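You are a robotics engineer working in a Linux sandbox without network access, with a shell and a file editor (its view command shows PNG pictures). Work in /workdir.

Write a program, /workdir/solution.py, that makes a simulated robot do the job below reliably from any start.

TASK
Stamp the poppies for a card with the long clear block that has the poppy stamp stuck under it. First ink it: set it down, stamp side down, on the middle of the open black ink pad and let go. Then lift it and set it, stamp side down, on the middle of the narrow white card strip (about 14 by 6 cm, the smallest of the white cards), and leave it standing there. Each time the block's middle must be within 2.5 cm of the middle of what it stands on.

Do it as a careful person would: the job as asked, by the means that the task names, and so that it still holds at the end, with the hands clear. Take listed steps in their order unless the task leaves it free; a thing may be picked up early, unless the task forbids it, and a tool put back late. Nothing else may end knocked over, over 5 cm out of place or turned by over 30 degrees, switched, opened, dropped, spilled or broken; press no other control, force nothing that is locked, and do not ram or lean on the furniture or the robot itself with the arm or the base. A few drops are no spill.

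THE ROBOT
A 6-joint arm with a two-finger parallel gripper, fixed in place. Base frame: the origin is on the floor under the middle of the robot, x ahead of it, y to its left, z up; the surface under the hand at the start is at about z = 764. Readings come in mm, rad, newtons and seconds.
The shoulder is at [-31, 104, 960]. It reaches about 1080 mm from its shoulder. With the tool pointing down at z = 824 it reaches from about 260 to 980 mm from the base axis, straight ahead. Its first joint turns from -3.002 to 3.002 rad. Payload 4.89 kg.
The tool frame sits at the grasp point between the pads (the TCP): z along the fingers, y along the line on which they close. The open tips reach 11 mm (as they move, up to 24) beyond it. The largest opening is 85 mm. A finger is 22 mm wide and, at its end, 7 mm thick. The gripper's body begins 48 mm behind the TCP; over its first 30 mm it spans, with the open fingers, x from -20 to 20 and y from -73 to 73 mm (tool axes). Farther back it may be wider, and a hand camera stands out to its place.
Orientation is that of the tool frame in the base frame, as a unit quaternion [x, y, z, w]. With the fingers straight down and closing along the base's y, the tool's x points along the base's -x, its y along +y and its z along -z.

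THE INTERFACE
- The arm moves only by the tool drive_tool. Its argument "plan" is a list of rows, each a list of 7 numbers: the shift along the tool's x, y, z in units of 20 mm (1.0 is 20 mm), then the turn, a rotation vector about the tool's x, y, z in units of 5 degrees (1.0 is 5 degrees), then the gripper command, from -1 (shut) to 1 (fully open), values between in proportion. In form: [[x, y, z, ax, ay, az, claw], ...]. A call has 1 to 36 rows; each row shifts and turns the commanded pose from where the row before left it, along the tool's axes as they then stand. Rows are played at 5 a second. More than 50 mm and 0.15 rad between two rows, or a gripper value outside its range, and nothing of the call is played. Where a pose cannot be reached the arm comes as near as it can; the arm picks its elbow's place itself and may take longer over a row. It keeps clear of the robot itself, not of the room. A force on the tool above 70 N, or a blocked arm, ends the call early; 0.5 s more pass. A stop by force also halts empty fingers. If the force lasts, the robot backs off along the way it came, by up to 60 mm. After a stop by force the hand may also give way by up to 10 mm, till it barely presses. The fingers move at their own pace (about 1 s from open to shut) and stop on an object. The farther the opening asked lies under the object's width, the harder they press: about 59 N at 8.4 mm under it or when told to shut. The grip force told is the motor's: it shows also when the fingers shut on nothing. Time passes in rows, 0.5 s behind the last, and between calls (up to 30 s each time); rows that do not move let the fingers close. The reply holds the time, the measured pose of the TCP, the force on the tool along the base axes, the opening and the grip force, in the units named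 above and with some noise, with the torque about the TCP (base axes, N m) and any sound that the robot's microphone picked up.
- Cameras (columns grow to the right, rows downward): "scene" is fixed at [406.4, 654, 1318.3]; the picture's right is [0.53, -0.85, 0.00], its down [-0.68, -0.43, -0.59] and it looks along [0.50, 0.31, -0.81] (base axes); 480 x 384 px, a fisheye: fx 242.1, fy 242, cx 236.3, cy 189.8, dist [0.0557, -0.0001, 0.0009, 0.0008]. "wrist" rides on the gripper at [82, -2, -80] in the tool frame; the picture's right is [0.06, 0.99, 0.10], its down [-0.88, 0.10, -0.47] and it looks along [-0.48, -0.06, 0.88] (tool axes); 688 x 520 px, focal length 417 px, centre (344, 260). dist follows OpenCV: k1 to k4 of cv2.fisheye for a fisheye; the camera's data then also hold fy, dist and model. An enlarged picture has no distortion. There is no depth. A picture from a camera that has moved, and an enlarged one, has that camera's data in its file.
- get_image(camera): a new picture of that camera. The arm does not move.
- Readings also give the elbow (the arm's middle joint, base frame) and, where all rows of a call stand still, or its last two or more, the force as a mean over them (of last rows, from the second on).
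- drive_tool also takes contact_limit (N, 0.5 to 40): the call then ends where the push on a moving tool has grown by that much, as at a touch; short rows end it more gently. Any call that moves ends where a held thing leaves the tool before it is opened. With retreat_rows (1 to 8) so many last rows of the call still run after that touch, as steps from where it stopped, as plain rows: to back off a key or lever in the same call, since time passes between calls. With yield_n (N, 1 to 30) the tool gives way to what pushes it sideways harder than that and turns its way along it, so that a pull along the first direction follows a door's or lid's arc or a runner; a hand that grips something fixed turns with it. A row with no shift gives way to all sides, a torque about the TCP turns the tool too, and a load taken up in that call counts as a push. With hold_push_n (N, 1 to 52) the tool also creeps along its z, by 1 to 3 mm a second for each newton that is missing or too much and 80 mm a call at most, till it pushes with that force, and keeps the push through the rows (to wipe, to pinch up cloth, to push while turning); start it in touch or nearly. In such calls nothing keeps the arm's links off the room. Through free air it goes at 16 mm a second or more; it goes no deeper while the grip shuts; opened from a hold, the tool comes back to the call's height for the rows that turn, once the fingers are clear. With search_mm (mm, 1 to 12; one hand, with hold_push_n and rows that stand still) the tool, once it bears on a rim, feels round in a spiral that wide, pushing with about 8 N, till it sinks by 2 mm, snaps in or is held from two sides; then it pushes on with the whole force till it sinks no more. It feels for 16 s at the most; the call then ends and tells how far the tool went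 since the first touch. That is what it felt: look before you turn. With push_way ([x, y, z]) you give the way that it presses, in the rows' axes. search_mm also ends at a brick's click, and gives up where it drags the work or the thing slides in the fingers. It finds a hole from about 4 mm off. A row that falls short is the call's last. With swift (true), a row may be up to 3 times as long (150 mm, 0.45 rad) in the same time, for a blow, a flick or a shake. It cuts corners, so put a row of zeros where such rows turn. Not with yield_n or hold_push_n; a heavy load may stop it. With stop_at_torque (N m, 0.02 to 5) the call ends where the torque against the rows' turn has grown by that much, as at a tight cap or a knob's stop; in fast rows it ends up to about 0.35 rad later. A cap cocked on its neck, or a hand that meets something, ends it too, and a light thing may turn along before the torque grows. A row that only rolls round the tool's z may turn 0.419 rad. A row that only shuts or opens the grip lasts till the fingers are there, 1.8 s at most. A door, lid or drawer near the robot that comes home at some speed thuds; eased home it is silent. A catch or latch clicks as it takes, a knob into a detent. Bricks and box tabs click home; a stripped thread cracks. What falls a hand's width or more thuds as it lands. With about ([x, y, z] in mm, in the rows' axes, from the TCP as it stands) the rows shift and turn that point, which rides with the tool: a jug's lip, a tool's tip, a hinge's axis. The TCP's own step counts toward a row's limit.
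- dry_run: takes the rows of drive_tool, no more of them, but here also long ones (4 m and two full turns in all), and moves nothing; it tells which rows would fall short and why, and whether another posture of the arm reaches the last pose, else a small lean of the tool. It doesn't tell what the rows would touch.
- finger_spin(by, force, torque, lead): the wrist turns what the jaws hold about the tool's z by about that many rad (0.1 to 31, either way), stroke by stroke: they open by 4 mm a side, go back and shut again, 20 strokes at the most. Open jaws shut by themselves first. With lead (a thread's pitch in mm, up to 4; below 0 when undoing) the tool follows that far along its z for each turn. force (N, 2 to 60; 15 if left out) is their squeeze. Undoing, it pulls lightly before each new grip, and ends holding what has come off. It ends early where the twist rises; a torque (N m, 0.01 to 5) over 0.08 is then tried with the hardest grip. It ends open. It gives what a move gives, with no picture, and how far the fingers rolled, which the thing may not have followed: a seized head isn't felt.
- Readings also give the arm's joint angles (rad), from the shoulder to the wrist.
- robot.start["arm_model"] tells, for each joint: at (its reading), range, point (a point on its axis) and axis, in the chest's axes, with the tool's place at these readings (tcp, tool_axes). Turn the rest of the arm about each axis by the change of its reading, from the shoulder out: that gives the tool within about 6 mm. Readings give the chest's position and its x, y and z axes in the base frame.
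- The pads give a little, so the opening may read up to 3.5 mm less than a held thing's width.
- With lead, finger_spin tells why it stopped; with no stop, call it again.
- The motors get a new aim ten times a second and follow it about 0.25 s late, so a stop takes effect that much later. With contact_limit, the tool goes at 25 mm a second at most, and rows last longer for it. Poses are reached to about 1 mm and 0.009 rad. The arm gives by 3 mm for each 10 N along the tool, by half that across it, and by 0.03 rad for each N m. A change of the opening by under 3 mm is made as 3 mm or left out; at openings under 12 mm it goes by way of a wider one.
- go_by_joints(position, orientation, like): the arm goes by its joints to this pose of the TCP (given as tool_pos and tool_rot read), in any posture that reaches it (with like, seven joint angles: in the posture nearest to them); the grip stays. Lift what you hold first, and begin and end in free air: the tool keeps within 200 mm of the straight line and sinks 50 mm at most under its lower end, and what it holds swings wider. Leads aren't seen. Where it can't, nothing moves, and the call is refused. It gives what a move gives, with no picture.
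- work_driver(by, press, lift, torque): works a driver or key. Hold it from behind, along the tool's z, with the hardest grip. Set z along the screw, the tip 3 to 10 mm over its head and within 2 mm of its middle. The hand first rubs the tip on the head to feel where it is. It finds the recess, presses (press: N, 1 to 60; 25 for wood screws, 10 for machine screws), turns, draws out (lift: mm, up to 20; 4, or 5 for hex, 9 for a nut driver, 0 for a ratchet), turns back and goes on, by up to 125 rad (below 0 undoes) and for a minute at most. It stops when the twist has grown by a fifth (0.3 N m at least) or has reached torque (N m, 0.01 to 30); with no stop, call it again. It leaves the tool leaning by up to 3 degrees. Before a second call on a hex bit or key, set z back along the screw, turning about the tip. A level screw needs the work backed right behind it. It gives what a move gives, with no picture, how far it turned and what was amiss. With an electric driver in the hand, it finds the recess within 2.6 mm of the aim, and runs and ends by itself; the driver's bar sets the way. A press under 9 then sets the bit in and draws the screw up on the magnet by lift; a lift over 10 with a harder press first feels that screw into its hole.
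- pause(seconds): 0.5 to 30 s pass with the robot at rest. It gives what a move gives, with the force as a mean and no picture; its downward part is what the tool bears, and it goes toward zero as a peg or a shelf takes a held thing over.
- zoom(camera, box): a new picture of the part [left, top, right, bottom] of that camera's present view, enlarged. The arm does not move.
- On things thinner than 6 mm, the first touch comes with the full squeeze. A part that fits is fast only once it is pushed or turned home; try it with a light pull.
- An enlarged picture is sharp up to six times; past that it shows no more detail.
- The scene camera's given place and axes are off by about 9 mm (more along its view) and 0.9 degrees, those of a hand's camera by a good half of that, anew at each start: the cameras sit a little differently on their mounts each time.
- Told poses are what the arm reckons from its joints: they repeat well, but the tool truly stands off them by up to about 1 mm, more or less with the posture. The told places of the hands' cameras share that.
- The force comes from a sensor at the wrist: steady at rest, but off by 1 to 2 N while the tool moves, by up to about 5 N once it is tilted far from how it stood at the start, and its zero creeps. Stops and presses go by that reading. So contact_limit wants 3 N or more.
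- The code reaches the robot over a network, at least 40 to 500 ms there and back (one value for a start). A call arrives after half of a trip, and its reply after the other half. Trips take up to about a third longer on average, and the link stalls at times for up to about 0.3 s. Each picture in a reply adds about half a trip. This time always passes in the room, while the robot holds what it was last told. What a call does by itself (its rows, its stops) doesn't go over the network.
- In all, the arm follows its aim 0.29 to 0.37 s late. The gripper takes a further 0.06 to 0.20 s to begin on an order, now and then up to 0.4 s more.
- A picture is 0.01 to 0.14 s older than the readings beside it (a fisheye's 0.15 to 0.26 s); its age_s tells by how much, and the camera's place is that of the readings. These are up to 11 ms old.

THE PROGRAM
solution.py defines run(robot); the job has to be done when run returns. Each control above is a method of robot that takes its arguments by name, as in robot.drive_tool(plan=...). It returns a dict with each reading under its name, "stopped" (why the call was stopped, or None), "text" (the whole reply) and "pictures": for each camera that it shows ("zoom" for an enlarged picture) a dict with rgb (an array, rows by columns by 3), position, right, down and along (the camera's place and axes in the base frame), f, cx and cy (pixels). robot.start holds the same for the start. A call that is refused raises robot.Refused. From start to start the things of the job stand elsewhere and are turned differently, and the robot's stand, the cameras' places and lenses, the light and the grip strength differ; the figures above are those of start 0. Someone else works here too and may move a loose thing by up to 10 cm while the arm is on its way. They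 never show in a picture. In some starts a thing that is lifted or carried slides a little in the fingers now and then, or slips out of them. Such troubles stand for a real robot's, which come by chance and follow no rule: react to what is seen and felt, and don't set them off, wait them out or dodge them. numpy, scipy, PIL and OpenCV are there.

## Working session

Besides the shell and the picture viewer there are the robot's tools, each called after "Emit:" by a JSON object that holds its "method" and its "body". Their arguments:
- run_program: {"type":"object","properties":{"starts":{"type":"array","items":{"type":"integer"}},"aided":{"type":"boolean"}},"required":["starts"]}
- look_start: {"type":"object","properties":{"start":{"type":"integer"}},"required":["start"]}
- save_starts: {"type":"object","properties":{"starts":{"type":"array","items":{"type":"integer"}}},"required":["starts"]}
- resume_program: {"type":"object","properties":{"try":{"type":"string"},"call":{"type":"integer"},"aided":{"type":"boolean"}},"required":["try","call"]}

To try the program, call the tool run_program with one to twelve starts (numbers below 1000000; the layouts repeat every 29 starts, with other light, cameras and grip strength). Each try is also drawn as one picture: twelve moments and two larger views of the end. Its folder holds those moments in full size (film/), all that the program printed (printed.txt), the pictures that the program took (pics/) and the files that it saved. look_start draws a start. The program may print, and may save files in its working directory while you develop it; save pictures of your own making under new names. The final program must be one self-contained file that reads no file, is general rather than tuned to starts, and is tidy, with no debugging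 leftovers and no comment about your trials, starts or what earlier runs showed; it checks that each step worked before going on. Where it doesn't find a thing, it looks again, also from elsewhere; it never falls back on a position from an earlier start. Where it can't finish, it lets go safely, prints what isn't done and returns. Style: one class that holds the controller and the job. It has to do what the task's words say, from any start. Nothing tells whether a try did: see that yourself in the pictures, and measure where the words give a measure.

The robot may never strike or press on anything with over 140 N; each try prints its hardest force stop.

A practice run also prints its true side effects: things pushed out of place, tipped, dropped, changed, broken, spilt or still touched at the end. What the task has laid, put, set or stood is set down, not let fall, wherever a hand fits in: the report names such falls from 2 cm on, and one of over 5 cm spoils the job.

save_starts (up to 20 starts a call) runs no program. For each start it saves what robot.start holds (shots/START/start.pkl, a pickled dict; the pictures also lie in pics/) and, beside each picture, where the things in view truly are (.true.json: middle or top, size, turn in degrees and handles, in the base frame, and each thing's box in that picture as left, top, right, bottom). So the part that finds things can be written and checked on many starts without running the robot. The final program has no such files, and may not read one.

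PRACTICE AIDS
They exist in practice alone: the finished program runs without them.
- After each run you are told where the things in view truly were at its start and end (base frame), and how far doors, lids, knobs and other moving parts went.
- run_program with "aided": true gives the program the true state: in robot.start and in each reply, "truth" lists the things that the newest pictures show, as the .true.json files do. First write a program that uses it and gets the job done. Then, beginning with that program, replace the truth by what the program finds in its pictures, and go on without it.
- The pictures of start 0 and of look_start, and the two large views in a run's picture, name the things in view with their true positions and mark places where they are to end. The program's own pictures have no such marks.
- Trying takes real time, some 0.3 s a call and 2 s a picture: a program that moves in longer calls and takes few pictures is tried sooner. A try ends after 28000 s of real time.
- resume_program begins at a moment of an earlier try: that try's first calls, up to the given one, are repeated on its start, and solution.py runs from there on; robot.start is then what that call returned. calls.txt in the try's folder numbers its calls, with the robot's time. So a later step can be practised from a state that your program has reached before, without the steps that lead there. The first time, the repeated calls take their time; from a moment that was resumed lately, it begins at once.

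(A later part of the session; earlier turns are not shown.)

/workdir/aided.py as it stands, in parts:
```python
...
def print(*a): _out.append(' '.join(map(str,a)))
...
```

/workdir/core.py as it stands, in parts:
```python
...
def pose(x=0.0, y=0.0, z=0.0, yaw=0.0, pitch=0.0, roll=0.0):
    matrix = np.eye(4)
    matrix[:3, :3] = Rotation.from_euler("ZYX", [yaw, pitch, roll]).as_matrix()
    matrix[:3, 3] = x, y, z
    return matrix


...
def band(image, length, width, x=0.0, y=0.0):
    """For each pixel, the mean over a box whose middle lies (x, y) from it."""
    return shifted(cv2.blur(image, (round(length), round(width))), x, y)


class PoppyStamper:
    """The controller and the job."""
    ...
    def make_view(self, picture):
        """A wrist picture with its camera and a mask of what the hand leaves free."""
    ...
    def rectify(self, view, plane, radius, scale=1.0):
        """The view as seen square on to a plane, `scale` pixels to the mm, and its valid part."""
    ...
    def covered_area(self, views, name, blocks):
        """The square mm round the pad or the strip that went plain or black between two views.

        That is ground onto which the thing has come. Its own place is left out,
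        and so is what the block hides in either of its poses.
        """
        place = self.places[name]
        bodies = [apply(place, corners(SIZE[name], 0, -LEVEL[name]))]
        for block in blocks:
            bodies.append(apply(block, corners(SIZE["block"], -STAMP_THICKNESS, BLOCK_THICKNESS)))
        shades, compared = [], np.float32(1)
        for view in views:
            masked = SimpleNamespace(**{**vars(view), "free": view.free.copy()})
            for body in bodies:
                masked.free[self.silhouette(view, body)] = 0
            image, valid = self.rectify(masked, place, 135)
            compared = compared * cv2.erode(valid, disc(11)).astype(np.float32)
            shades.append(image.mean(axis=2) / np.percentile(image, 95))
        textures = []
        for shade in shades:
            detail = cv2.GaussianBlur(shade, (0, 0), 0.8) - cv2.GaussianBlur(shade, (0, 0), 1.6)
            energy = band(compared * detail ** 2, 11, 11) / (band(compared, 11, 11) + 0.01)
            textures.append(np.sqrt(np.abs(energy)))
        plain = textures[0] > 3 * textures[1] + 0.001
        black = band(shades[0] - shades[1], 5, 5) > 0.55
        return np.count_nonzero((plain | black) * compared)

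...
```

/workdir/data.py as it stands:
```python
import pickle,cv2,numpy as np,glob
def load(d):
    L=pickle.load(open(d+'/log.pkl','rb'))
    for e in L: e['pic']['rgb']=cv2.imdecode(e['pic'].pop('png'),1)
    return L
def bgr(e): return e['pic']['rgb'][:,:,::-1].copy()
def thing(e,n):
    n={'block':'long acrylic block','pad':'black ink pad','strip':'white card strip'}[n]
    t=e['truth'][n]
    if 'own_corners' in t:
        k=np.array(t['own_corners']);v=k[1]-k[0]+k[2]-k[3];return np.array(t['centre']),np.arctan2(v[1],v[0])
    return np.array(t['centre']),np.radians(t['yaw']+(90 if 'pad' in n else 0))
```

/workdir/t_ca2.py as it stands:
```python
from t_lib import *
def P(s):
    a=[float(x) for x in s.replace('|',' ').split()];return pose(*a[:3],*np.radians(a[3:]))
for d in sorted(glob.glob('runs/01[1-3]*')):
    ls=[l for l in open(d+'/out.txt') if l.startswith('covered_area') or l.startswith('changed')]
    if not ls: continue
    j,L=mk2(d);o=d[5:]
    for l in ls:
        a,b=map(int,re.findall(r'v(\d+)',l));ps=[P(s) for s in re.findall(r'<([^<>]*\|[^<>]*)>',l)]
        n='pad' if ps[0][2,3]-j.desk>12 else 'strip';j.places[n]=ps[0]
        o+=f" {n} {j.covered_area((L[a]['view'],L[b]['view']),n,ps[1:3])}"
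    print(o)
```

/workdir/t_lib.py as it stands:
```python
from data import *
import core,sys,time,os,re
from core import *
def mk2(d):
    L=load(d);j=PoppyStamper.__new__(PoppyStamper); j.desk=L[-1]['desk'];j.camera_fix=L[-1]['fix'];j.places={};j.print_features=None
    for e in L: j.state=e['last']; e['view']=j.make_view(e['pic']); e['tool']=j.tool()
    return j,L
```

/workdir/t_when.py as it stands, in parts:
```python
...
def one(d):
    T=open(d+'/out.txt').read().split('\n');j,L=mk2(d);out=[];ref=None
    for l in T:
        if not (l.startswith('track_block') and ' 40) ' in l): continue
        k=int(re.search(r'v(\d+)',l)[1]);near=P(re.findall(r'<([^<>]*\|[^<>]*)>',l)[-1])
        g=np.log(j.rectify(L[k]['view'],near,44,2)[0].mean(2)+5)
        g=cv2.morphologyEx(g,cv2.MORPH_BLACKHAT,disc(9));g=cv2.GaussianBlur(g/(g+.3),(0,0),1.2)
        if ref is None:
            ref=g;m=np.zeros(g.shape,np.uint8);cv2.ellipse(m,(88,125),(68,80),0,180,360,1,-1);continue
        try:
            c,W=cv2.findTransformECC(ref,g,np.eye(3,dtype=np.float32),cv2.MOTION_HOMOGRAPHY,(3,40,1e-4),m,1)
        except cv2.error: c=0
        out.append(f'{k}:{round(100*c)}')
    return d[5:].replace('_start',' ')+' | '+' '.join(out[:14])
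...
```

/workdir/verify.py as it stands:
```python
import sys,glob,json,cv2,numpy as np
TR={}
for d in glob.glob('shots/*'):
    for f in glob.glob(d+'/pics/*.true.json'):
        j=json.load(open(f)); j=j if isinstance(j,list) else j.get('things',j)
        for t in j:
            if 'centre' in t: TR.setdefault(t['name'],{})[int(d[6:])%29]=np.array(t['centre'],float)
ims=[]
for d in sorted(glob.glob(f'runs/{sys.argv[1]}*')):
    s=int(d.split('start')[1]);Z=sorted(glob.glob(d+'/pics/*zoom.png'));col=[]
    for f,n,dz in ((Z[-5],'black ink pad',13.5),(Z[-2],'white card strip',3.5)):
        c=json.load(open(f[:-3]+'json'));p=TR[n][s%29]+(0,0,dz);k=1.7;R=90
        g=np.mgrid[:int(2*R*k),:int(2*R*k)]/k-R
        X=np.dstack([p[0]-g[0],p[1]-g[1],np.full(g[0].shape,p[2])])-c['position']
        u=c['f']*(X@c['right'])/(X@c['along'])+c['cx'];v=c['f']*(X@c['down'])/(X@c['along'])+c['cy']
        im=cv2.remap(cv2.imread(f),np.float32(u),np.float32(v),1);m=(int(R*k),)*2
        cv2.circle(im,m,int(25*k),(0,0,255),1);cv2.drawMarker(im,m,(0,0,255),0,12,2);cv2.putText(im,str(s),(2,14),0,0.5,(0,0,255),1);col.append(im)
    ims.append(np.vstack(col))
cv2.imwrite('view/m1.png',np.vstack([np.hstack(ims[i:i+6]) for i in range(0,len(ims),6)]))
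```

```bash
cd /workdir && sed -i 's/ims\[i:i+6\]) for i in range(0,len(ims),6)/ims[i:i+8]) for i in range(0,len(ims),8)/; s/k=1.7/k=1.3/' verify.py && python verify.py 018 && python - <<'E'
import glob,json,cv2,numpy as np
Z=sorted(glob.glob('runs/018_start464019/pics/*zoom.png'));F=[json.load(open(z[:-3]+'json')) for z in Z]
S=[(z,c) for z,c in zip(Z,F) if c['f']>0.95*max(c['f'] for c in F)]
for z,c in S: print(z[-12:],c['position'],c['along'])
cv2.imwrite('view/m2.png',np.hstack([cv2.imread(z) for z,c in S[-3:-1]]))
E
```

```text
019_zoom.png [485.6, 506.8, 1186.0] [0.2787, 0.3328, -0.9009]
021_zoom.png [405.0, 382.6, 1075.8] [0.5018, 0.5595, -0.6597]
081_zoom.png [505.5, 494.2, 1192.6] [0.2841, 0.3226, -0.9029]
106_zoom.png [505.2, 494.3, 1192.5] [0.2867, 0.3232, -0.9019]
137_zoom.png [504.6, 494.5, 1191.3] [0.2882, 0.3197, -0.9026]
```

View /workdir/view/m1.png

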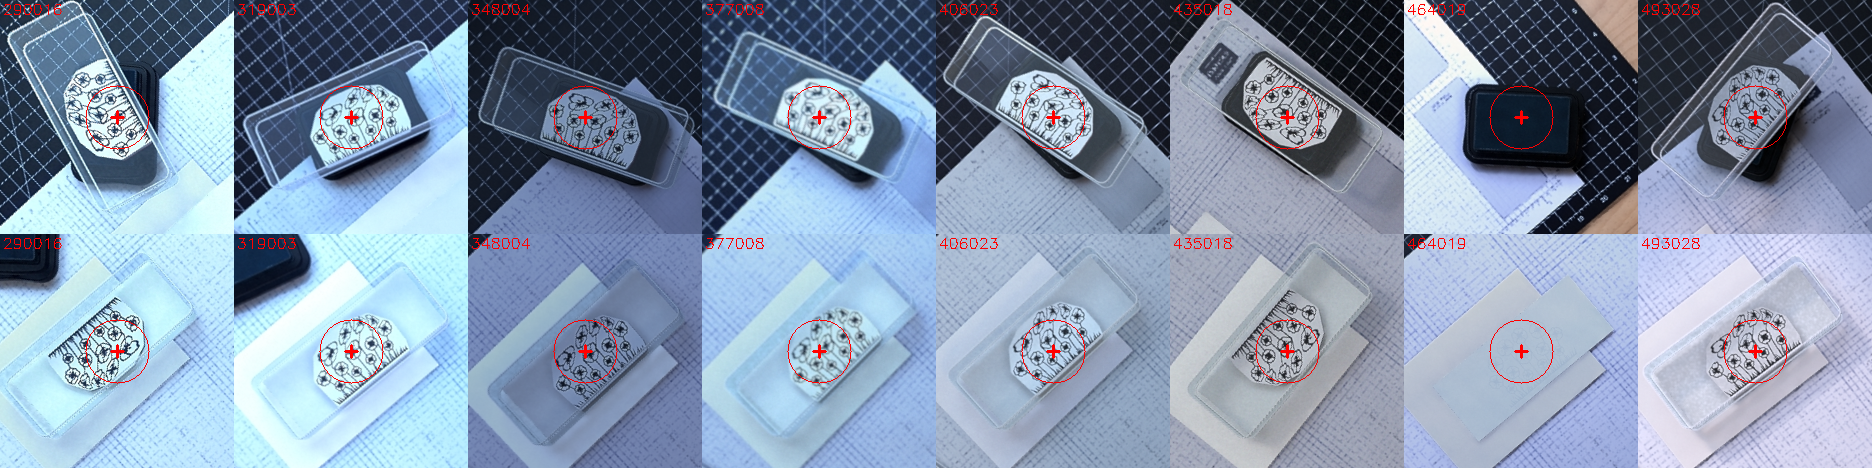

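View /workdir/view/m2.png

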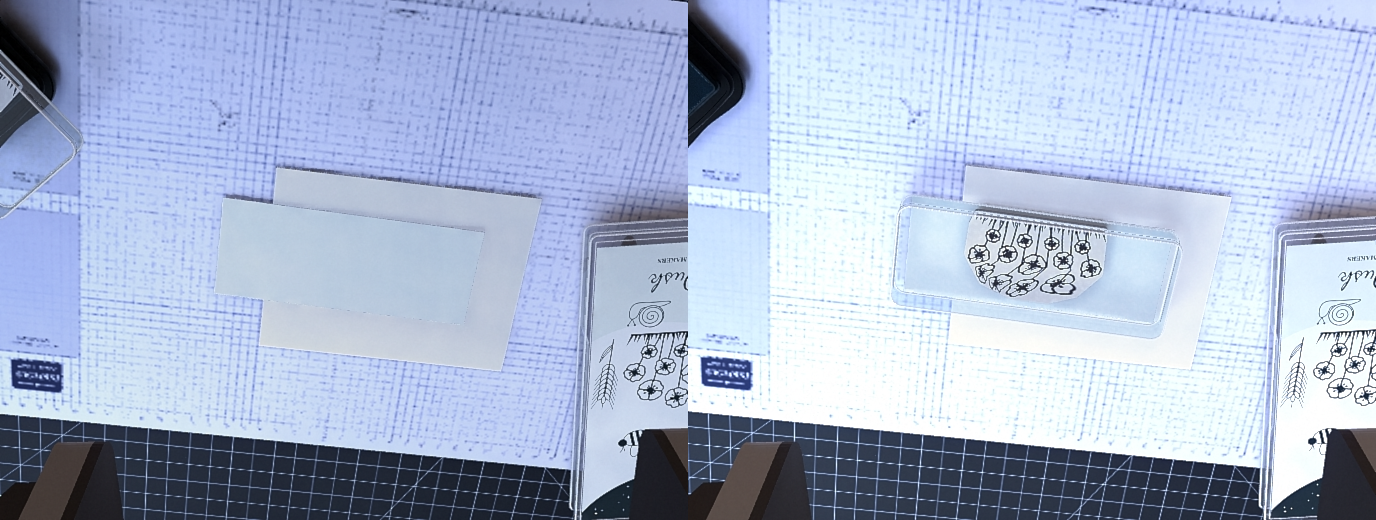

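```bash
cd /workdir && cat > t_sat.py <<'E'
from t_lib import *
import json
j=PoppyStamper.__new__(PoppyStamper);j.camera_fix=np.eye(4);j.desk=754;j.places={'strip':pose(646,651,759.5,np.radians(-50))}
_,L=mk2('runs/016_start25');mount=inv(L[1]['tool'])@L[1]['view'].told
V=[]
for n in ('081','106'):
    f=f'runs/018_start464019/pics/{n}_zoom.';c=json.load(open(f+'json'));c['rgb']=cv2.imread(f+'png')[:,:,::-1]
    T=pose(*c['position']);T[:3,:3]=np.column_stack([c[k] for k in ('right','down','along')]);T=T@inv(mount)
    j.state=dict(tool_pos=T[:3,3],tool_rot=Rotation.from_matrix(T[:3,:3]).as_quat(),gripper_width=73);V.append(j.make_view(c))
import core
cnt=np.count_nonzero;M=[]
np.count_nonzero=lambda a,*x,**k:(M.append(a),cnt(a,*x,**k))[1]
print('464019 area',j.covered_area(V,'strip',(pose(715,437,778.5,np.radians(88)),pose(646,651,763,np.radians(-50)))))
m=M[-1]>0
if m.any():
    for v in V: im=j.rectify(v,j.places['strip'],135)[0];print(np.percentile(im[m],[5,50,95],axis=0).round().tolist())
E
python t_sat.py
python - <<'E'
s=open('/workdir/core.py').read()
def rep(old,new):
    global s
    assert s.count(old)==1,old
    s=s.replace(old,new)
rep('''        and so is what the block hides in either of its poses.
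''','''        and so is what the block hides in either of its poses and what is overexposed.
''')
rep('''        plain = textures[0] > 3 * textures[1] + 0.001
''','''        glare = band(np.median(image, axis=2), 5, 5) > 250
        plain = (textures[0] > 3 * textures[1] + 0.001) & ~glare
''')
open('/workdir/core.py','w').write(s)
E
python t_sat.py; python t_ca2.py | grep -v '^[0-9_a-z]*\( [a-z]* 0\)*$'
```

```text
464019 area 117
[[195.0, 214.0, 240.0], [208.0, 226.0, 244.0], [212.0, 230.0, 246.0]]
[[250.0, 254.0, 254.0], [254.0, 255.0, 255.0], [255.0, 255.0, 255.0]]
464019 area 0
011_start15 pad 0 strip 1396 pad 0 strip 0
011_start18 pad 0 strip 777 pad 0 strip 0
012_start15 pad 1133 pad 0 strip 0
```

```bash
cd /workdir && python - <<'E'
s=open('/workdir/core.py').read()
def rep(old,new):
    global s
    assert s.count(old)==1,old
    s=s.replace(old,new)
rep('shades, compared = [], np.float32(1)','images, compared = [], np.float32(1)')
rep('''            shades.append(image.mean(axis=2) / np.percentile(image, 95))
''','''            images.append(image)
        shades = [image.mean(axis=2) / np.percentile(image, 95) for image in images]
''')
rep('np.median(image, axis=2), 5, 5) > 250','np.median(images[1], axis=2), 5, 5) > 248')
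open('/workdir/core.py','w').write(s)
E
cat > t_ca3.py <<'E'
from t_lib import *
def P(s):
    a=[float(x) for x in s.replace('|',' ').split()];return pose(*a[:3],*np.radians(a[3:]))
N=0
for d in sorted(glob.glob('runs/01[1-6]*')):
    ls=[l for l in open(d+'/out.txt') if l.startswith('covered_area') or l.startswith('changed')]
    if not ls: continue
    j,L=mk2(d)
    for l in ls:
        a,b=map(int,re.findall(r'v(\d+)',l));ps=[P(s) for s in re.findall(r'<([^<>]*\|[^<>]*)>',l)]
        n='pad' if ps[0][2,3]-j.desk>12 else 'strip';j.places[n]=ps[0];N+=1
        r=[j.covered_area((L[a]['view'],SimpleNamespace(**{**vars(L[b]['view']),'rgb':np.minimum(L[b]['view'].rgb*g,255)})),n,ps[1:3]) for g in (0.8,1,1.15,1.3,1.5)]
        if max(r)>60: print(d[5:],n,[int(x) for x in r])
print(N,'pairs')
E
python t_ca3.py; awk 'length>100' core.py
```

```text
011_start15 pad [0, 0, 0, 0, 68]
011_start15 strip [1406, 1396, 36, 182, 397]
011_start18 strip [777, 777, 791, 0, 0]
012_start15 pad [1133, 1133, 1118, 1087, 1068]
015_start17 pad [155, 155, 155, 164, 0]
70 pairs
```

```bash
cd /workdir && cp core.py solution.py && python -c "
import solution
print([(n,n%29) for n in (522000,551001,580016,609019,638020,667021,696022,725024,754025,783026,812027,841004)])"
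```

```text
[(522000, 0), (551001, 1), (580016, 16), (609019, 19), (638020, 20), (667021, 21), (696022, 22), (725024, 24), (754025, 25), (783026, 26), (812027, 27), (841004, 4)]
```

Emit:
{"method": "run_program", "body": {"starts": [522000,551001,580016,609019,638020,667021,696022,725024,754025,783026,812027,841004]}}

```text
start 522000: the program ran to its end; ended at 169 s after 70 calls; force stops 0; side effects: none; picture: runs/019_start522000/film.png
truly, at the start (base frame, mm): long acrylic block middle [574.0, 425.0, 775.0], turned -33.0 degrees; black ink pad middle [496.0, 752.0, 776.0], turned 153.0 degrees; white card strip middle [330.0, 760.0, 769.0], its own corners [[258.0, 783.0, 769.0], [365.0, 693.0, 769.0], [401.0, 737.0, 769.0], [295.0, 827.0, 770.0]], 100% lying open; poppy field cling stamp middle [574.0, 423.0, 766.0], turned 147.0 degrees; grid paper middle [318.0, 749.0, 767.0], its own corners [[62.0, 776.0, 767.0], [397.0, 504.0, 767.0], [573.0, 721.0, 767.0], [238.0, 993.0, 767.0]], 100% lying open; folded white card base middle [310.0, 778.0, 768.0], its own corners [[224.0, 783.0, 769.0], [332.0, 694.0, 769.0], [332.0, 694.0, 767.0], [223.0, 783.0, 767.0]], 52% lying open
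truly, at the end (base frame, mm): long acrylic block middle [328.0, 760.0, 780.0], turned 139.0 degrees; black ink pad middle [496.0, 751.0, 776.0], turned 153.0 degrees; white card strip middle [330.0, 760.0, 768.0], its own corners [[258.0, 783.0, 769.0], [365.0, 693.0, 769.0], [401.0, 737.0, 769.0], [295.0, 827.0, 769.0]], 100% lying open; grid paper middle [318.0, 749.0, 767.0], its own corners [[62.0, 776.0, 767.0], [397.0, 504.0, 767.0], [573.0, 721.0, 767.0], [238.0, 993.0, 767.0]], 100% lying open; poppy field cling stamp middle [329.0, 761.0, 770.0], turned -41.0 degrees; folded white card base middle [310.0, 778.0, 768.0], its own corners [[224.0, 783.0, 769.0], [332.0, 694.0, 769.0], [332.0, 694.0, 767.0], [223.0, 783.0, 767.0]], 52% lying open; black cutting mat middle [360.0, 794.0, 765.0], turned -39.0 degrees; dragonfly cling stamp middle [207.0, 851.0, 771.0], turned -28.0 degrees
truly, parts that move: stamp cleaner spray trigger turns from 0 (shut) to 20 (open) degrees: -0 at the start, -0 to -0 on the way, -0 at the end; poppy stamp case lid turns from 0 (shut) to 184 (open) degrees: -0 at the start, -0 to -0 on the way, -0 at the end
Done: the stamp was inked and stands on the middle of the strip.

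start 551001: the program ran to its end; ended at 168 s after 70 calls; force stops 0; side effects: none; picture: runs/019_start551001/film.png
truly, at the start (base frame, mm): long acrylic block middle [715.0, 384.0, 774.0], turned -44.0 degrees; black ink pad middle [687.0, 636.0, 775.0], turned -64.0 degrees; white card strip middle [539.0, 760.0, 768.0], its own corners [[473.0, 796.0, 768.0], [560.0, 687.0, 768.0], [605.0, 723.0, 768.0], [517.0, 832.0, 769.0]], 100% lying open
truly, at the end (base frame, mm): long acrylic block middle [540.0, 758.0, 779.0], turned -50.0 degrees; black ink pad middle [688.0, 637.0, 775.0], turned -64.0 degrees; white card strip middle [539.0, 760.0, 767.0], its own corners [[473.0, 796.0, 768.0], [560.0, 687.0, 768.0], [605.0, 723.0, 768.0], [517.0, 832.0, 769.0]], 100% lying open; grid paper middle [525.0, 751.0, 766.0], its own corners [[279.0, 826.0, 766.0], [557.0, 496.0, 766.0], [771.0, 675.0, 766.0], [493.0, 1006.0, 766.0]], 100% lying open; poppy field cling stamp middle [540.0, 757.0, 769.0], turned 130.0 degrees; folded white card base middle [523.0, 781.0, 767.0], its own corners [[439.0, 802.0, 768.0], [528.0, 695.0, 768.0], [528.0, 695.0, 766.0], [439.0, 802.0, 766.0]], 52% lying open; black cutting mat middle [575.0, 788.0, 764.0], turned -50.0 degrees; dragonfly cling stamp middle [435.0, 872.0, 770.0], turned -39.0 degrees
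truly, parts that move: poppy stamp case lid turns from 0 (shut) to 184 (open) degrees: -0 at the start, -0 to -0 on the way, -0 at the end; stamp cleaner spray trigger turns from 0 (shut) to 20 (open) degrees: -0 at the start, -0 to -0 on the way, -0 at the end
Done: the stamp was inked and stands on the middle of the strip.

start 580016: the program ran to its end; ended at 195 s after 72 calls; force stops 0; side effects: none; picture: runs/019_start580016/film.png
truly, at the start (base frame, mm): long acrylic block middle [730.0, 409.0, 774.0], turned -41.0 degrees; black ink pad middle [638.0, 843.0, 774.0], turned -92.0 degrees; white card strip middle [537.0, 776.0, 767.0], its own corners [[470.0, 809.0, 768.0], [562.0, 704.0, 767.0], [605.0, 742.0, 768.0], [512.0, 847.0, 768.0]], 100% lying open
truly, at the end (base frame, mm): long acrylic block middle [537.0, 775.0, 778.0], turned 131.0 degrees; black ink pad middle [637.0, 842.0, 774.0], turned -91.0 degrees; white card strip middle [537.0, 776.0, 767.0], its own corners [[470.0, 809.0, 768.0], [562.0, 704.0, 767.0], [605.0, 742.0, 767.0], [512.0, 847.0, 768.0]], 100% lying open; grid paper middle [524.0, 766.0, 765.0], its own corners [[275.0, 830.0, 765.0], [567.0, 513.0, 765.0], [773.0, 702.0, 765.0], [480.0, 1020.0, 765.0]], 100% lying open; poppy field cling stamp middle [537.0, 776.0, 768.0], turned -49.0 degrees; folded white card base middle [521.0, 797.0, 766.0], its own corners [[436.0, 813.0, 767.0], [530.0, 710.0, 767.0], [530.0, 710.0, 766.0], [436.0, 813.0, 766.0]], 52% lying open; black cutting mat middle [572.0, 805.0, 764.0], turned -47.0 degrees; dragonfly cling stamp middle [429.0, 884.0, 769.0], turned -36.0 degrees
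truly, parts that move: stamp cleaner spray trigger turns from 0 (shut) to 20 (open) degrees: -0 at the start, -0 to -0 on the way, -0 at the end; poppy stamp case lid turns from 0 (shut) to 184 (open) degrees: -0 at the start, -0 to -0 on the way, -0 at the end
Done: the stamp was inked and stands on the middle of the strip.

start 609019: the program ran to its end; ended at 169 s after 70 calls; force stops 0; side effects: none; picture: runs/019_start609019/film.png
truly, at the start (base frame, mm): long acrylic block middle [830.0, 280.0, 765.0], turned -43.0 degrees; black ink pad middle [715.0, 437.0, 766.0], turned -2.0 degrees; white card strip middle [646.0, 651.0, 759.0], its own corners [[579.0, 686.0, 759.0], [669.0, 580.0, 759.0], [713.0, 616.0, 759.0], [623.0, 723.0, 759.0]], 100% lying open
truly, at the end (base frame, mm): long acrylic block middle [646.0, 650.0, 770.0], turned -51.0 degrees; black ink pad middle [717.0, 438.0, 766.0], turned -3.0 degrees; white card strip middle [646.0, 651.0, 758.0], its own corners [[579.0, 686.0, 759.0], [669.0, 580.0, 758.0], [713.0, 617.0, 759.0], [623.0, 723.0, 760.0]], 100% lying open; grid paper middle [632.0, 642.0, 757.0], its own corners [[385.0, 712.0, 757.0], [670.0, 388.0, 757.0], [879.0, 572.0, 757.0], [594.0, 897.0, 757.0]], 100% lying open; poppy field cling stamp middle [645.0, 649.0, 760.0], turned 129.0 degrees; folded white card base middle [630.0, 673.0, 758.0], its own corners [[545.0, 692.0, 758.0], [637.0, 586.0, 758.0], [637.0, 586.0, 757.0], [545.0, 691.0, 757.0]], 52% lying open; black cutting mat middle [682.0, 680.0, 755.0], turned -49.0 degrees; poppy stamp case lid middle [545.0, 836.0, 771.0], turned to -0.0 degrees (shut 0.0, open 184.0)
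truly, parts that move: poppy stamp case lid turns from 0 (shut) to 184 (open) degrees: -0 at the start, -0 to -0 on the way, -0 at the end; stamp cleaner spray trigger turns from 0 (shut) to 20 (open) degrees: -0 at the start, -0 to -0 on the way, -0 at the end
Done: the stamp was inked and stands on the middle of the strip.

start 638020: the program ran to its end; ended at 169 s after 70 calls; force stops 0; side effects: none; picture: runs/019_start638020/film.png
truly, at the start (base frame, mm): long acrylic block middle [660.0, 419.0, 776.0], turned -36.0 degrees; black ink pad middle [469.0, 580.0, 777.0], turned 10.0 degrees; white card strip middle [436.0, 767.0, 770.0], its own corners [[366.0, 795.0, 770.0], [467.0, 699.0, 770.0], [507.0, 740.0, 770.0], [405.0, 836.0, 771.0]], 100% lying open; poppy field cling stamp middle [660.0, 417.0, 767.0], turned 144.0 degrees
truly, at the end (base frame, mm): long acrylic block middle [436.0, 767.0, 781.0], turned -44.0 degrees; black ink pad middle [471.0, 580.0, 777.0], turned 10.0 degrees; white card strip middle [436.0, 768.0, 769.0], its own corners [[366.0, 795.0, 770.0], [467.0, 699.0, 770.0], [507.0, 740.0, 770.0], [405.0, 836.0, 771.0]], 100% lying open; grid paper middle [424.0, 757.0, 768.0], its own corners [[170.0, 799.0, 768.0], [489.0, 508.0, 768.0], [677.0, 714.0, 768.0], [358.0, 1006.0, 768.0]], 100% lying open; poppy field cling stamp middle [436.0, 766.0, 771.0], turned 136.0 degrees; folded white card base middle [418.0, 787.0, 769.0], its own corners [[332.0, 796.0, 770.0], [435.0, 702.0, 770.0], [435.0, 702.0, 768.0], [332.0, 796.0, 768.0]], 52% lying open; black cutting mat middle [469.0, 800.0, 766.0], turned -42.0 degrees; dragonfly cling stamp middle [319.0, 866.0, 772.0], turned -31.0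 degrees
truly, parts that move: stamp cleaner spray trigger turns from 0 (shut) to 20 (open) degrees: -0 at the start, -0 to -0 on the way, -0 at the end; poppy stamp case lid turns from 0 (shut) to 184 (open) degrees: -0 at the start, -0 to -0 on the way, -0 at the end
Done: the stamp was inked and stands on the middle of the strip.

start 667021: the program ran to its end; ended at 166 s after 70 calls; force stops 0; side effects: none; picture: runs/019_start667021/film.png
truly, at the start (base frame, mm): long acrylic block middle [706.0, 277.0, 767.0], turned -40.0 degrees; black ink pad middle [655.0, 548.0, 767.0], turned 10.0 degrees; white card strip middle [503.0, 639.0, 760.0], its own corners [[434.0, 670.0, 760.0], [530.0, 568.0, 760.0], [572.0, 607.0, 760.0], [476.0, 709.0, 761.0]], 100% lying open; dragonfly cling stamp middle [392.0, 744.0, 762.0], turned -35.0 degrees; grid paper middle [490.0, 629.0, 758.0], its own corners [[239.0, 686.0, 758.0], [540.0, 377.0, 758.0], [740.0, 571.0, 758.0], [439.0, 881.0, 758.0]], 100% lying open; folded white card base middle [486.0, 659.0, 759.0], its own corners [[400.0, 674.0, 760.0], [497.0, 573.0, 760.0], [497.0, 573.0, 758.0], [400.0, 674.0, 758.0]], 52% lying open; poppy stamp case lid middle [394.0, 818.0, 772.0], turned to -0.0 degrees (shut 0.0, open 184.0); poppy stamp case middle [391.0, 819.0, 765.0], turned -35.0 degrees; black cutting mat middle [537.0, 669.0, 756.0], turned -46.0 degrees; plywood gift tag middle [301.0, 964.0, 757.0], turned 47.0 degrees
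truly, at the end (base frame, mm): long acrylic block middle [503.0, 638.0, 771.0], turned -48.0 degrees; black ink pad middle [655.0, 549.0, 767.0], turned 10.0 degrees; white card strip middle [503.0, 639.0, 760.0], its own corners [[434.0, 670.0, 760.0], [530.0, 568.0, 760.0], [571.0, 607.0, 760.0], [476.0, 709.0, 761.0]], 100% lying open; grid paper middle [490.0, 629.0, 758.0], its own corners [[239.0, 686.0, 758.0], [540.0, 377.0, 758.0], [740.0, 571.0, 758.0], [439.0, 881.0, 758.0]], 100% lying open; poppy field cling stamp middle [503.0, 637.0, 761.0], turned 132.0 degrees; folded white card base middle [486.0, 659.0, 759.0], its own corners [[400.0, 674.0, 760.0], [497.0, 573.0, 760.0], [497.0, 573.0, 759.0], [400.0, 674.0, 758.0]], 52% lying open; black cutting mat middle [537.0, 669.0, 756.0], turned -46.0 degrees; dragonfly cling stamp middle [392.0, 744.0, 762.0], turned -35.0 degrees; poppy stamp case lid middle [393.0, 818.0, 772.0], turned to -0.0 degrees (shut 0.0, open 184.0)
truly, parts that move: poppy stamp case lid turns from 0 (shut) to 184 (open) degrees: -0 at the start, -0 to -0 on the way, -0 at the end; stamp cleaner spray trigger turns from 0 (shut) to 20 (open) degrees: -0 at the start, -0 to -0 on the way, -0 at the end
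Done: the stamp was inked and stands on the middle of the strip.

start 696022: the program ran to its end; ended at 193 s after 70 calls; force stops 0; side effects: none; picture: runs/019_start696022/film.png
truly, at the start (base frame, mm): long acrylic block middle [704.0, 458.0, 771.0], turned -35.0 degrees; black ink pad middle [531.0, 607.0, 771.0], turned -169.0 degrees; white card strip middle [472.0, 802.0, 764.0], its own corners [[401.0, 827.0, 765.0], [505.0, 734.0, 764.0], [543.0, 776.0, 765.0], [440.0, 870.0, 765.0]], 100% lying open; stamp cleaner spray trigger middle [912.0, 217.0, 939.0], turned to -0.0 degrees (shut 0.0, open 20.0)
truly, at the end (base frame, mm): long acrylic block middle [473.0, 802.0, 775.0], turned -42.0 degrees; black ink pad middle [533.0, 607.0, 771.0], turned -170.0 degrees; white card strip middle [472.0, 802.0, 764.0], its own corners [[401.0, 827.0, 765.0], [505.0, 733.0, 764.0], [543.0, 776.0, 765.0], [440.0, 870.0, 765.0]], 100% lying open; grid paper middle [460.0, 791.0, 762.0], its own corners [[205.0, 827.0, 762.0], [531.0, 544.0, 762.0], [714.0, 754.0, 762.0], [389.0, 1038.0, 762.0]], 100% lying open; poppy field cling stamp middle [473.0, 801.0, 766.0], turned 138.0 degrees; folded white card base middle [453.0, 821.0, 763.0], its own corners [[367.0, 828.0, 764.0], [472.0, 736.0, 764.0], [472.0, 736.0, 763.0], [367.0, 828.0, 763.0]], 52% lying open; black cutting mat middle [504.0, 835.0, 761.0], turned -41.0 degrees; dragonfly cling stamp middle [353.0, 897.0, 766.0], turned -30.0 degrees
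truly, parts that move: stamp cleaner spray trigger turns from 0 (shut) to 20 (open) degrees: -0 at the start, -0 to -0 on the way, -0 at the end; poppy stamp case lid turns from 0 (shut) to 184 (open) degrees: -0 at the start, -0 to -0 on the way, -0 at the end
Done: the stamp was inked and stands on the middle of the strip.

start 725024: the program ran to its end; ended at 194 s after 71 calls; force stops 0; side effects: none; picture: runs/019_start725024/film.png
truly, at the start (base frame, mm): long acrylic block middle [682.0, 320.0, 762.0], turned -33.0 degrees; black ink pad middle [539.0, 705.0, 762.0], turned 42.0 degrees; white card strip middle [441.0, 657.0, 755.0], its own corners [[369.0, 681.0, 756.0], [475.0, 590.0, 755.0], [512.0, 633.0, 756.0], [406.0, 724.0, 756.0]], 100% lying open; poppy field cling stamp middle [682.0, 318.0, 752.0], turned 147.0 degrees; stamp scrub pad middle [833.0, 196.0, 758.0], turned -42.0 degrees; sponge middle [864.0, 345.0, 766.0]; stamp cleaner spray middle [924.0, 95.0, 862.0], turned 21.0 degrees; black ink pad lid middle [782.0, 492.0, 756.0], turned -42.0 degrees
truly, at the end (base frame, mm): long acrylic block middle [440.0, 657.0, 766.0], turned -41.0 degrees; black ink pad middle [539.0, 706.0, 762.0], turned 41.0 degrees; white card strip middle [441.0, 657.0, 755.0], its own corners [[369.0, 681.0, 755.0], [475.0, 590.0, 755.0], [512.0, 633.0, 755.0], [406.0, 724.0, 756.0]], 100% lying open; grid paper middle [428.0, 646.0, 753.0], its own corners [[173.0, 675.0, 753.0], [506.0, 401.0, 753.0], [684.0, 616.0, 753.0], [351.0, 891.0, 753.0]], 100% lying open; poppy field cling stamp middle [440.0, 656.0, 757.0], turned 139.0 degrees; folded white card base middle [421.0, 676.0, 754.0], its own corners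 [[335.0, 681.0, 755.0], [442.0, 591.0, 755.0], [442.0, 591.0, 754.0], [335.0, 681.0, 754.0]], 52% lying open; black cutting mat middle [471.0, 691.0, 752.0], turned -40.0 degrees; dragonfly cling stamp middle [318.0, 749.0, 757.0], turned -29.0 degrees; poppy stamp case lid middle [312.0, 823.0, 767.0], turned to -0.0 degrees (shut 0.0, open 184.0)
truly, parts that move: poppy stamp case lid turns from 0 (shut) to 184 (open) degrees: -0 at the start, -0 to -0 on the way, -0 at the end
Done: the stamp was inked and stands on the middle of the strip.

start 754025: the program ran to its end; ended at 184 s after 70 calls; force stops 0; side effects: none; picture: runs/019_start754025/film.png
truly, at the start (base frame, mm): long acrylic block middle [649.0, 323.0, 772.0], turned -34.0 degrees; black ink pad middle [445.0, 462.0, 772.0], turned 33.0 degrees; white card strip middle [411.0, 662.0, 765.0], its own corners [[340.0, 687.0, 766.0], [445.0, 595.0, 765.0], [482.0, 638.0, 765.0], [378.0, 730.0, 766.0]], 100% lying open; poppy field cling stamp middle [649.0, 320.0, 762.0], turned 146.0 degrees; stamp scrub pad middle [795.0, 202.0, 767.0], turned -24.0 degrees; black ink pad lid middle [749.0, 483.0, 766.0], turned -35.0 degrees; stamp cleaner spray trigger middle [859.0, 84.0, 940.0], turned to -0.0 degrees (shut 0.0, open 20.0)
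truly, at the end (base frame, mm): long acrylic block middle [412.0, 661.0, 776.0], turned -41.0 degrees; black ink pad middle [445.0, 463.0, 772.0], turned 32.0 degrees; white card strip middle [411.0, 662.0, 765.0], its own corners [[340.0, 687.0, 765.0], [445.0, 595.0, 765.0], [482.0, 638.0, 765.0], [378.0, 730.0, 766.0]], 100% lying open; grid paper middle [399.0, 651.0, 763.0], its own corners [[144.0, 684.0, 763.0], [474.0, 405.0, 763.0], [654.0, 619.0, 763.0], [324.0, 897.0, 763.0]], 100% lying open; poppy field cling stamp middle [412.0, 660.0, 766.0], turned 139.0 degrees; folded white card base middle [392.0, 681.0, 764.0], its own corners [[306.0, 687.0, 765.0], [412.0, 597.0, 765.0], [412.0, 597.0, 764.0], [305.0, 687.0, 764.0]], 52% lying open; black cutting mat middle [442.0, 696.0, 761.0], turned -40.0 degrees; dragonfly cling stamp middle [290.0, 756.0, 767.0], turned -29.0 degrees
truly, parts that move: stamp cleaner spray trigger turns from 0 (shut) to 20 (open) degrees: -0 at the start, -0 to -0 on the way, -0 at the end; poppy stamp case lid turns from 0 (shut) to 184 (open) degrees: -0 at the start, -0 to -0 on the way, -0 at the end
Done: the stamp was inked and stands on the middle of the strip.

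start 783026: the program ran to its end; ended at 192 s after 70 calls; force stops 0; side effects: none; picture: runs/019_start783026/film.png
truly, at the start (base frame, mm): long acrylic block middle [684.0, 348.0, 772.0], turned -43.0 degrees; black ink pad middle [565.0, 500.0, 773.0], turned 102.0 degrees; white card strip middle [503.0, 721.0, 765.0], its own corners [[436.0, 756.0, 766.0], [525.0, 649.0, 765.0], [569.0, 685.0, 766.0], [480.0, 793.0, 766.0]], 100% lying open; stamp cleaner spray trigger middle [845.0, 73.0, 941.0], turned to -0.0 degrees (shut 0.0, open 20.0); stamp scrub pad middle [809.0, 196.0, 768.0], turned 7.0 degrees; poppy field cling stamp middle [684.0, 346.0, 762.0], turned 137.0 degrees; stamp cleaner spray middle [876.0, 77.0, 873.0], turned 8.0 degrees
truly, at the end (base frame, mm): long acrylic block middle [504.0, 717.0, 776.0], turned -49.0 degrees; black ink pad middle [564.0, 500.0, 773.0], turned 102.0 degrees; white card strip middle [503.0, 721.0, 765.0], its own corners [[436.0, 756.0, 766.0], [525.0, 649.0, 765.0], [569.0, 685.0, 766.0], [480.0, 793.0, 766.0]], 100% lying open; grid paper middle [489.0, 712.0, 763.0], its own corners [[242.0, 783.0, 763.0], [525.0, 457.0, 763.0], [736.0, 640.0, 763.0], [453.0, 967.0, 763.0]], 100% lying open; poppy field cling stamp middle [504.0, 716.0, 766.0], turned 131.0 degrees; folded white card base middle [487.0, 742.0, 764.0], its own corners [[402.0, 762.0, 765.0], [493.0, 656.0, 765.0], [493.0, 656.0, 764.0], [402.0, 762.0, 764.0]], 52% lying open; black cutting mat middle [539.0, 749.0, 762.0], turned -49.0 degrees; dragonfly cling stamp middle [397.0, 832.0, 767.0], turned -38.0 degrees
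truly, parts that move: stamp cleaner spray trigger turns from 0 (shut) to 20 (open) degrees: -0 at the start, -0 to -0 on the way, -0 at the end; poppy stamp case lid turns from 0 (shut) to 184 (open) degrees: -0 at the start, -0 to -0 on the way, -0 at the end
Done: the stamp was inked and stands on the middle of the strip.

start 812027: the program ran to its end; ended at 203 s after 70 calls; force stops 0; side effects: none; picture: runs/019_start812027/film.png
truly, at the start (base frame, mm): long acrylic block middle [648.0, 432.0, 766.0], turned -36.0 degrees; black ink pad middle [503.0, 552.0, 767.0], turned -42.0 degrees; white card strip middle [421.0, 778.0, 759.0], its own corners [[350.0, 805.0, 760.0], [453.0, 710.0, 760.0], [491.0, 751.0, 760.0], [389.0, 847.0, 760.0]], 100% lying open; poppy field cling stamp middle [649.0, 430.0, 756.0], turned 144.0 degrees; grid paper middle [408.0, 767.0, 758.0], its own corners [[154.0, 807.0, 758.0], [476.0, 519.0, 758.0], [662.0, 728.0, 758.0], [341.0, 1015.0, 758.0]], 100% lying open; folded white card base middle [402.0, 797.0, 758.0], its own corners [[316.0, 806.0, 759.0], [420.0, 712.0, 759.0], [420.0, 712.0, 758.0], [316.0, 806.0, 758.0]], 52% lying open
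truly, at the end (base frame, mm): long acrylic block middle [419.0, 778.0, 771.0], turned 136.0 degrees; black ink pad middle [503.0, 552.0, 767.0], turned -41.0 degrees; white card strip middle [421.0, 778.0, 759.0], its own corners [[350.0, 805.0, 760.0], [452.0, 710.0, 760.0], [491.0, 751.0, 760.0], [389.0, 847.0, 760.0]], 100% lying open; grid paper middle [408.0, 767.0, 758.0], its own corners [[154.0, 807.0, 758.0], [476.0, 519.0, 758.0], [662.0, 728.0, 758.0], [341.0, 1015.0, 758.0]], 100% lying open; poppy field cling stamp middle [420.0, 779.0, 761.0], turned -44.0 degrees; folded white card base middle [402.0, 797.0, 758.0], its own corners [[316.0, 806.0, 759.0], [420.0, 712.0, 759.0], [420.0, 712.0, 758.0], [316.0, 806.0, 758.0]], 52% lying open; black cutting mat middle [453.0, 811.0, 756.0], turned -42.0 degrees; dragonfly cling stamp middle [303.0, 875.0, 761.0], turned -31.0 degrees
truly, parts that move: stamp cleaner spray trigger turns from 0 (shut) to 20 (open) degrees: -0 at the start, -0 to -0 on the way, -0 at the end; poppy stamp case lid turns from 0 (shut) to 184 (open) degrees: -0 at the start, -0 to -0 on the way, -0 at the end
Done: the stamp was inked and stands on the middle of the strip.

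start 841004: the program ran to its end; ended at 179 s after 70 calls; force stops 0; side effects: none; picture: runs/019_start841004/film.png
truly, at the start (base frame, mm): long acrylic block middle [699.0, 448.0, 777.0], turned -40.0 degrees; black ink pad middle [692.0, 767.0, 777.0], turned -20.0 degrees; white card strip middle [500.0, 811.0, 770.0], its own corners [[432.0, 843.0, 771.0], [526.0, 740.0, 770.0], [568.0, 779.0, 771.0], [474.0, 882.0, 771.0]], 100% lying open; stamp cleaner spray trigger middle [884.0, 188.0, 945.0], turned to -0.0 degrees (shut 0.0, open 20.0); stamp scrub pad middle [823.0, 305.0, 773.0], turned -30.0 degrees; poppy field cling stamp middle [699.0, 446.0, 767.0], turned 140.0 degrees; stamp cleaner spray middle [913.0, 196.0, 877.0], turned 14.0 degrees
truly, at the end (base frame, mm): long acrylic block middle [500.0, 812.0, 781.0], turned -48.0 degrees; black ink pad middle [692.0, 767.0, 777.0], turned -21.0 degrees; white card strip middle [500.0, 811.0, 770.0], its own corners [[432.0, 843.0, 770.0], [526.0, 740.0, 770.0], [568.0, 779.0, 771.0], [474.0, 882.0, 771.0]], 100% lying open; grid paper middle [487.0, 801.0, 768.0], its own corners [[237.0, 861.0, 768.0], [535.0, 549.0, 768.0], [737.0, 742.0, 768.0], [439.0, 1054.0, 768.0]], 100% lying open; poppy field cling stamp middle [499.0, 811.0, 772.0], turned 132.0 degrees; folded white card base middle [483.0, 832.0, 769.0], its own corners [[398.0, 847.0, 770.0], [494.0, 746.0, 770.0], [494.0, 746.0, 769.0], [398.0, 847.0, 769.0]], 52% lying open; black cutting mat middle [535.0, 841.0, 767.0], turned -46.0 degrees; dragonfly cling stamp middle [390.0, 917.0, 772.0], turned -35.0 degrees
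truly, parts that move: stamp cleaner spray trigger turns from 0 (shut) to 20 (open) degrees: -0 at the start, -0 to -0 on the way, -0 at the end; poppy stamp case lid turns from 0 (shut) to 184 (open) degrees: -0 at the start, -0 to -0 on the way, -0 at the end
Done: the stamp was inked and stands on the middle of the strip.
```

```bash
cd /workdir && sed -i 's/ims\[i:i+8\]) for i in range(0,len(ims),8)/ims[i:i+6]) for i in range(0,len(ims),6)/; s/k=1.3/k=1.1/' verify.py && python verify.py 019; cmp solution.py runs/019_start522000/solution.py && echo same
```

```text
same
```

View /workdir/view/m1.png

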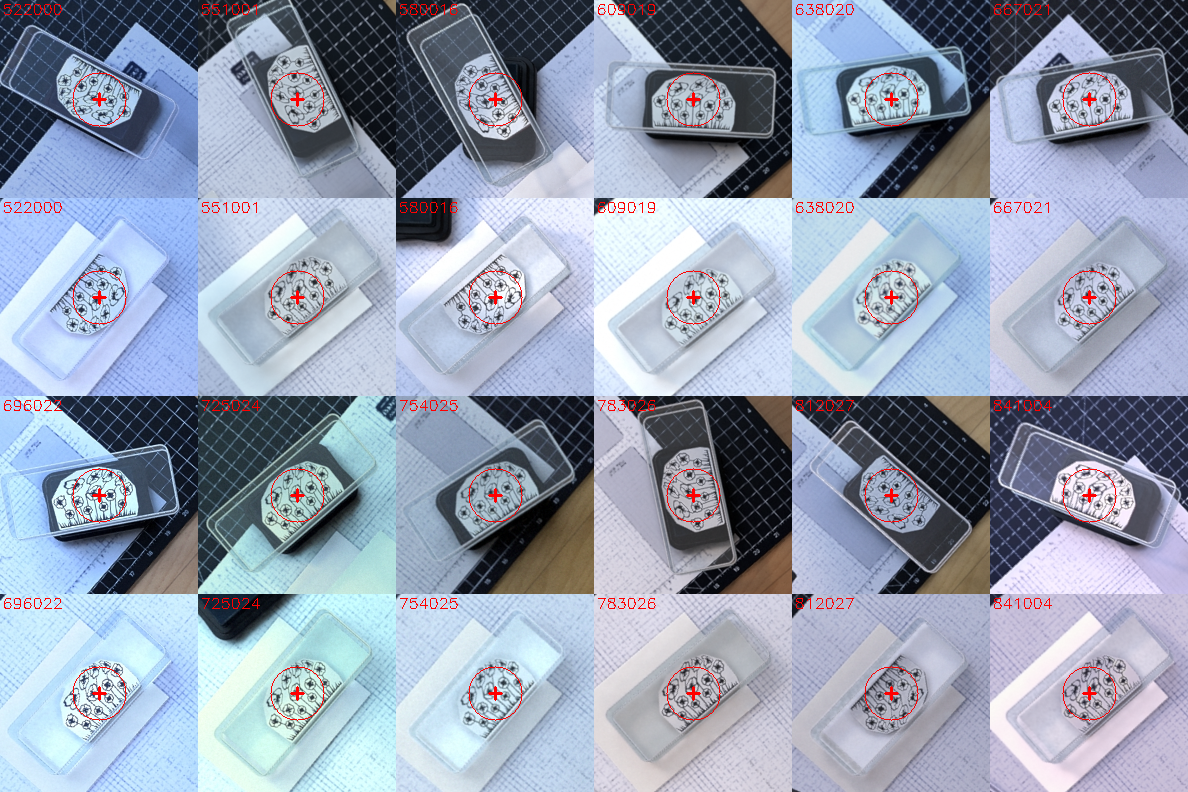

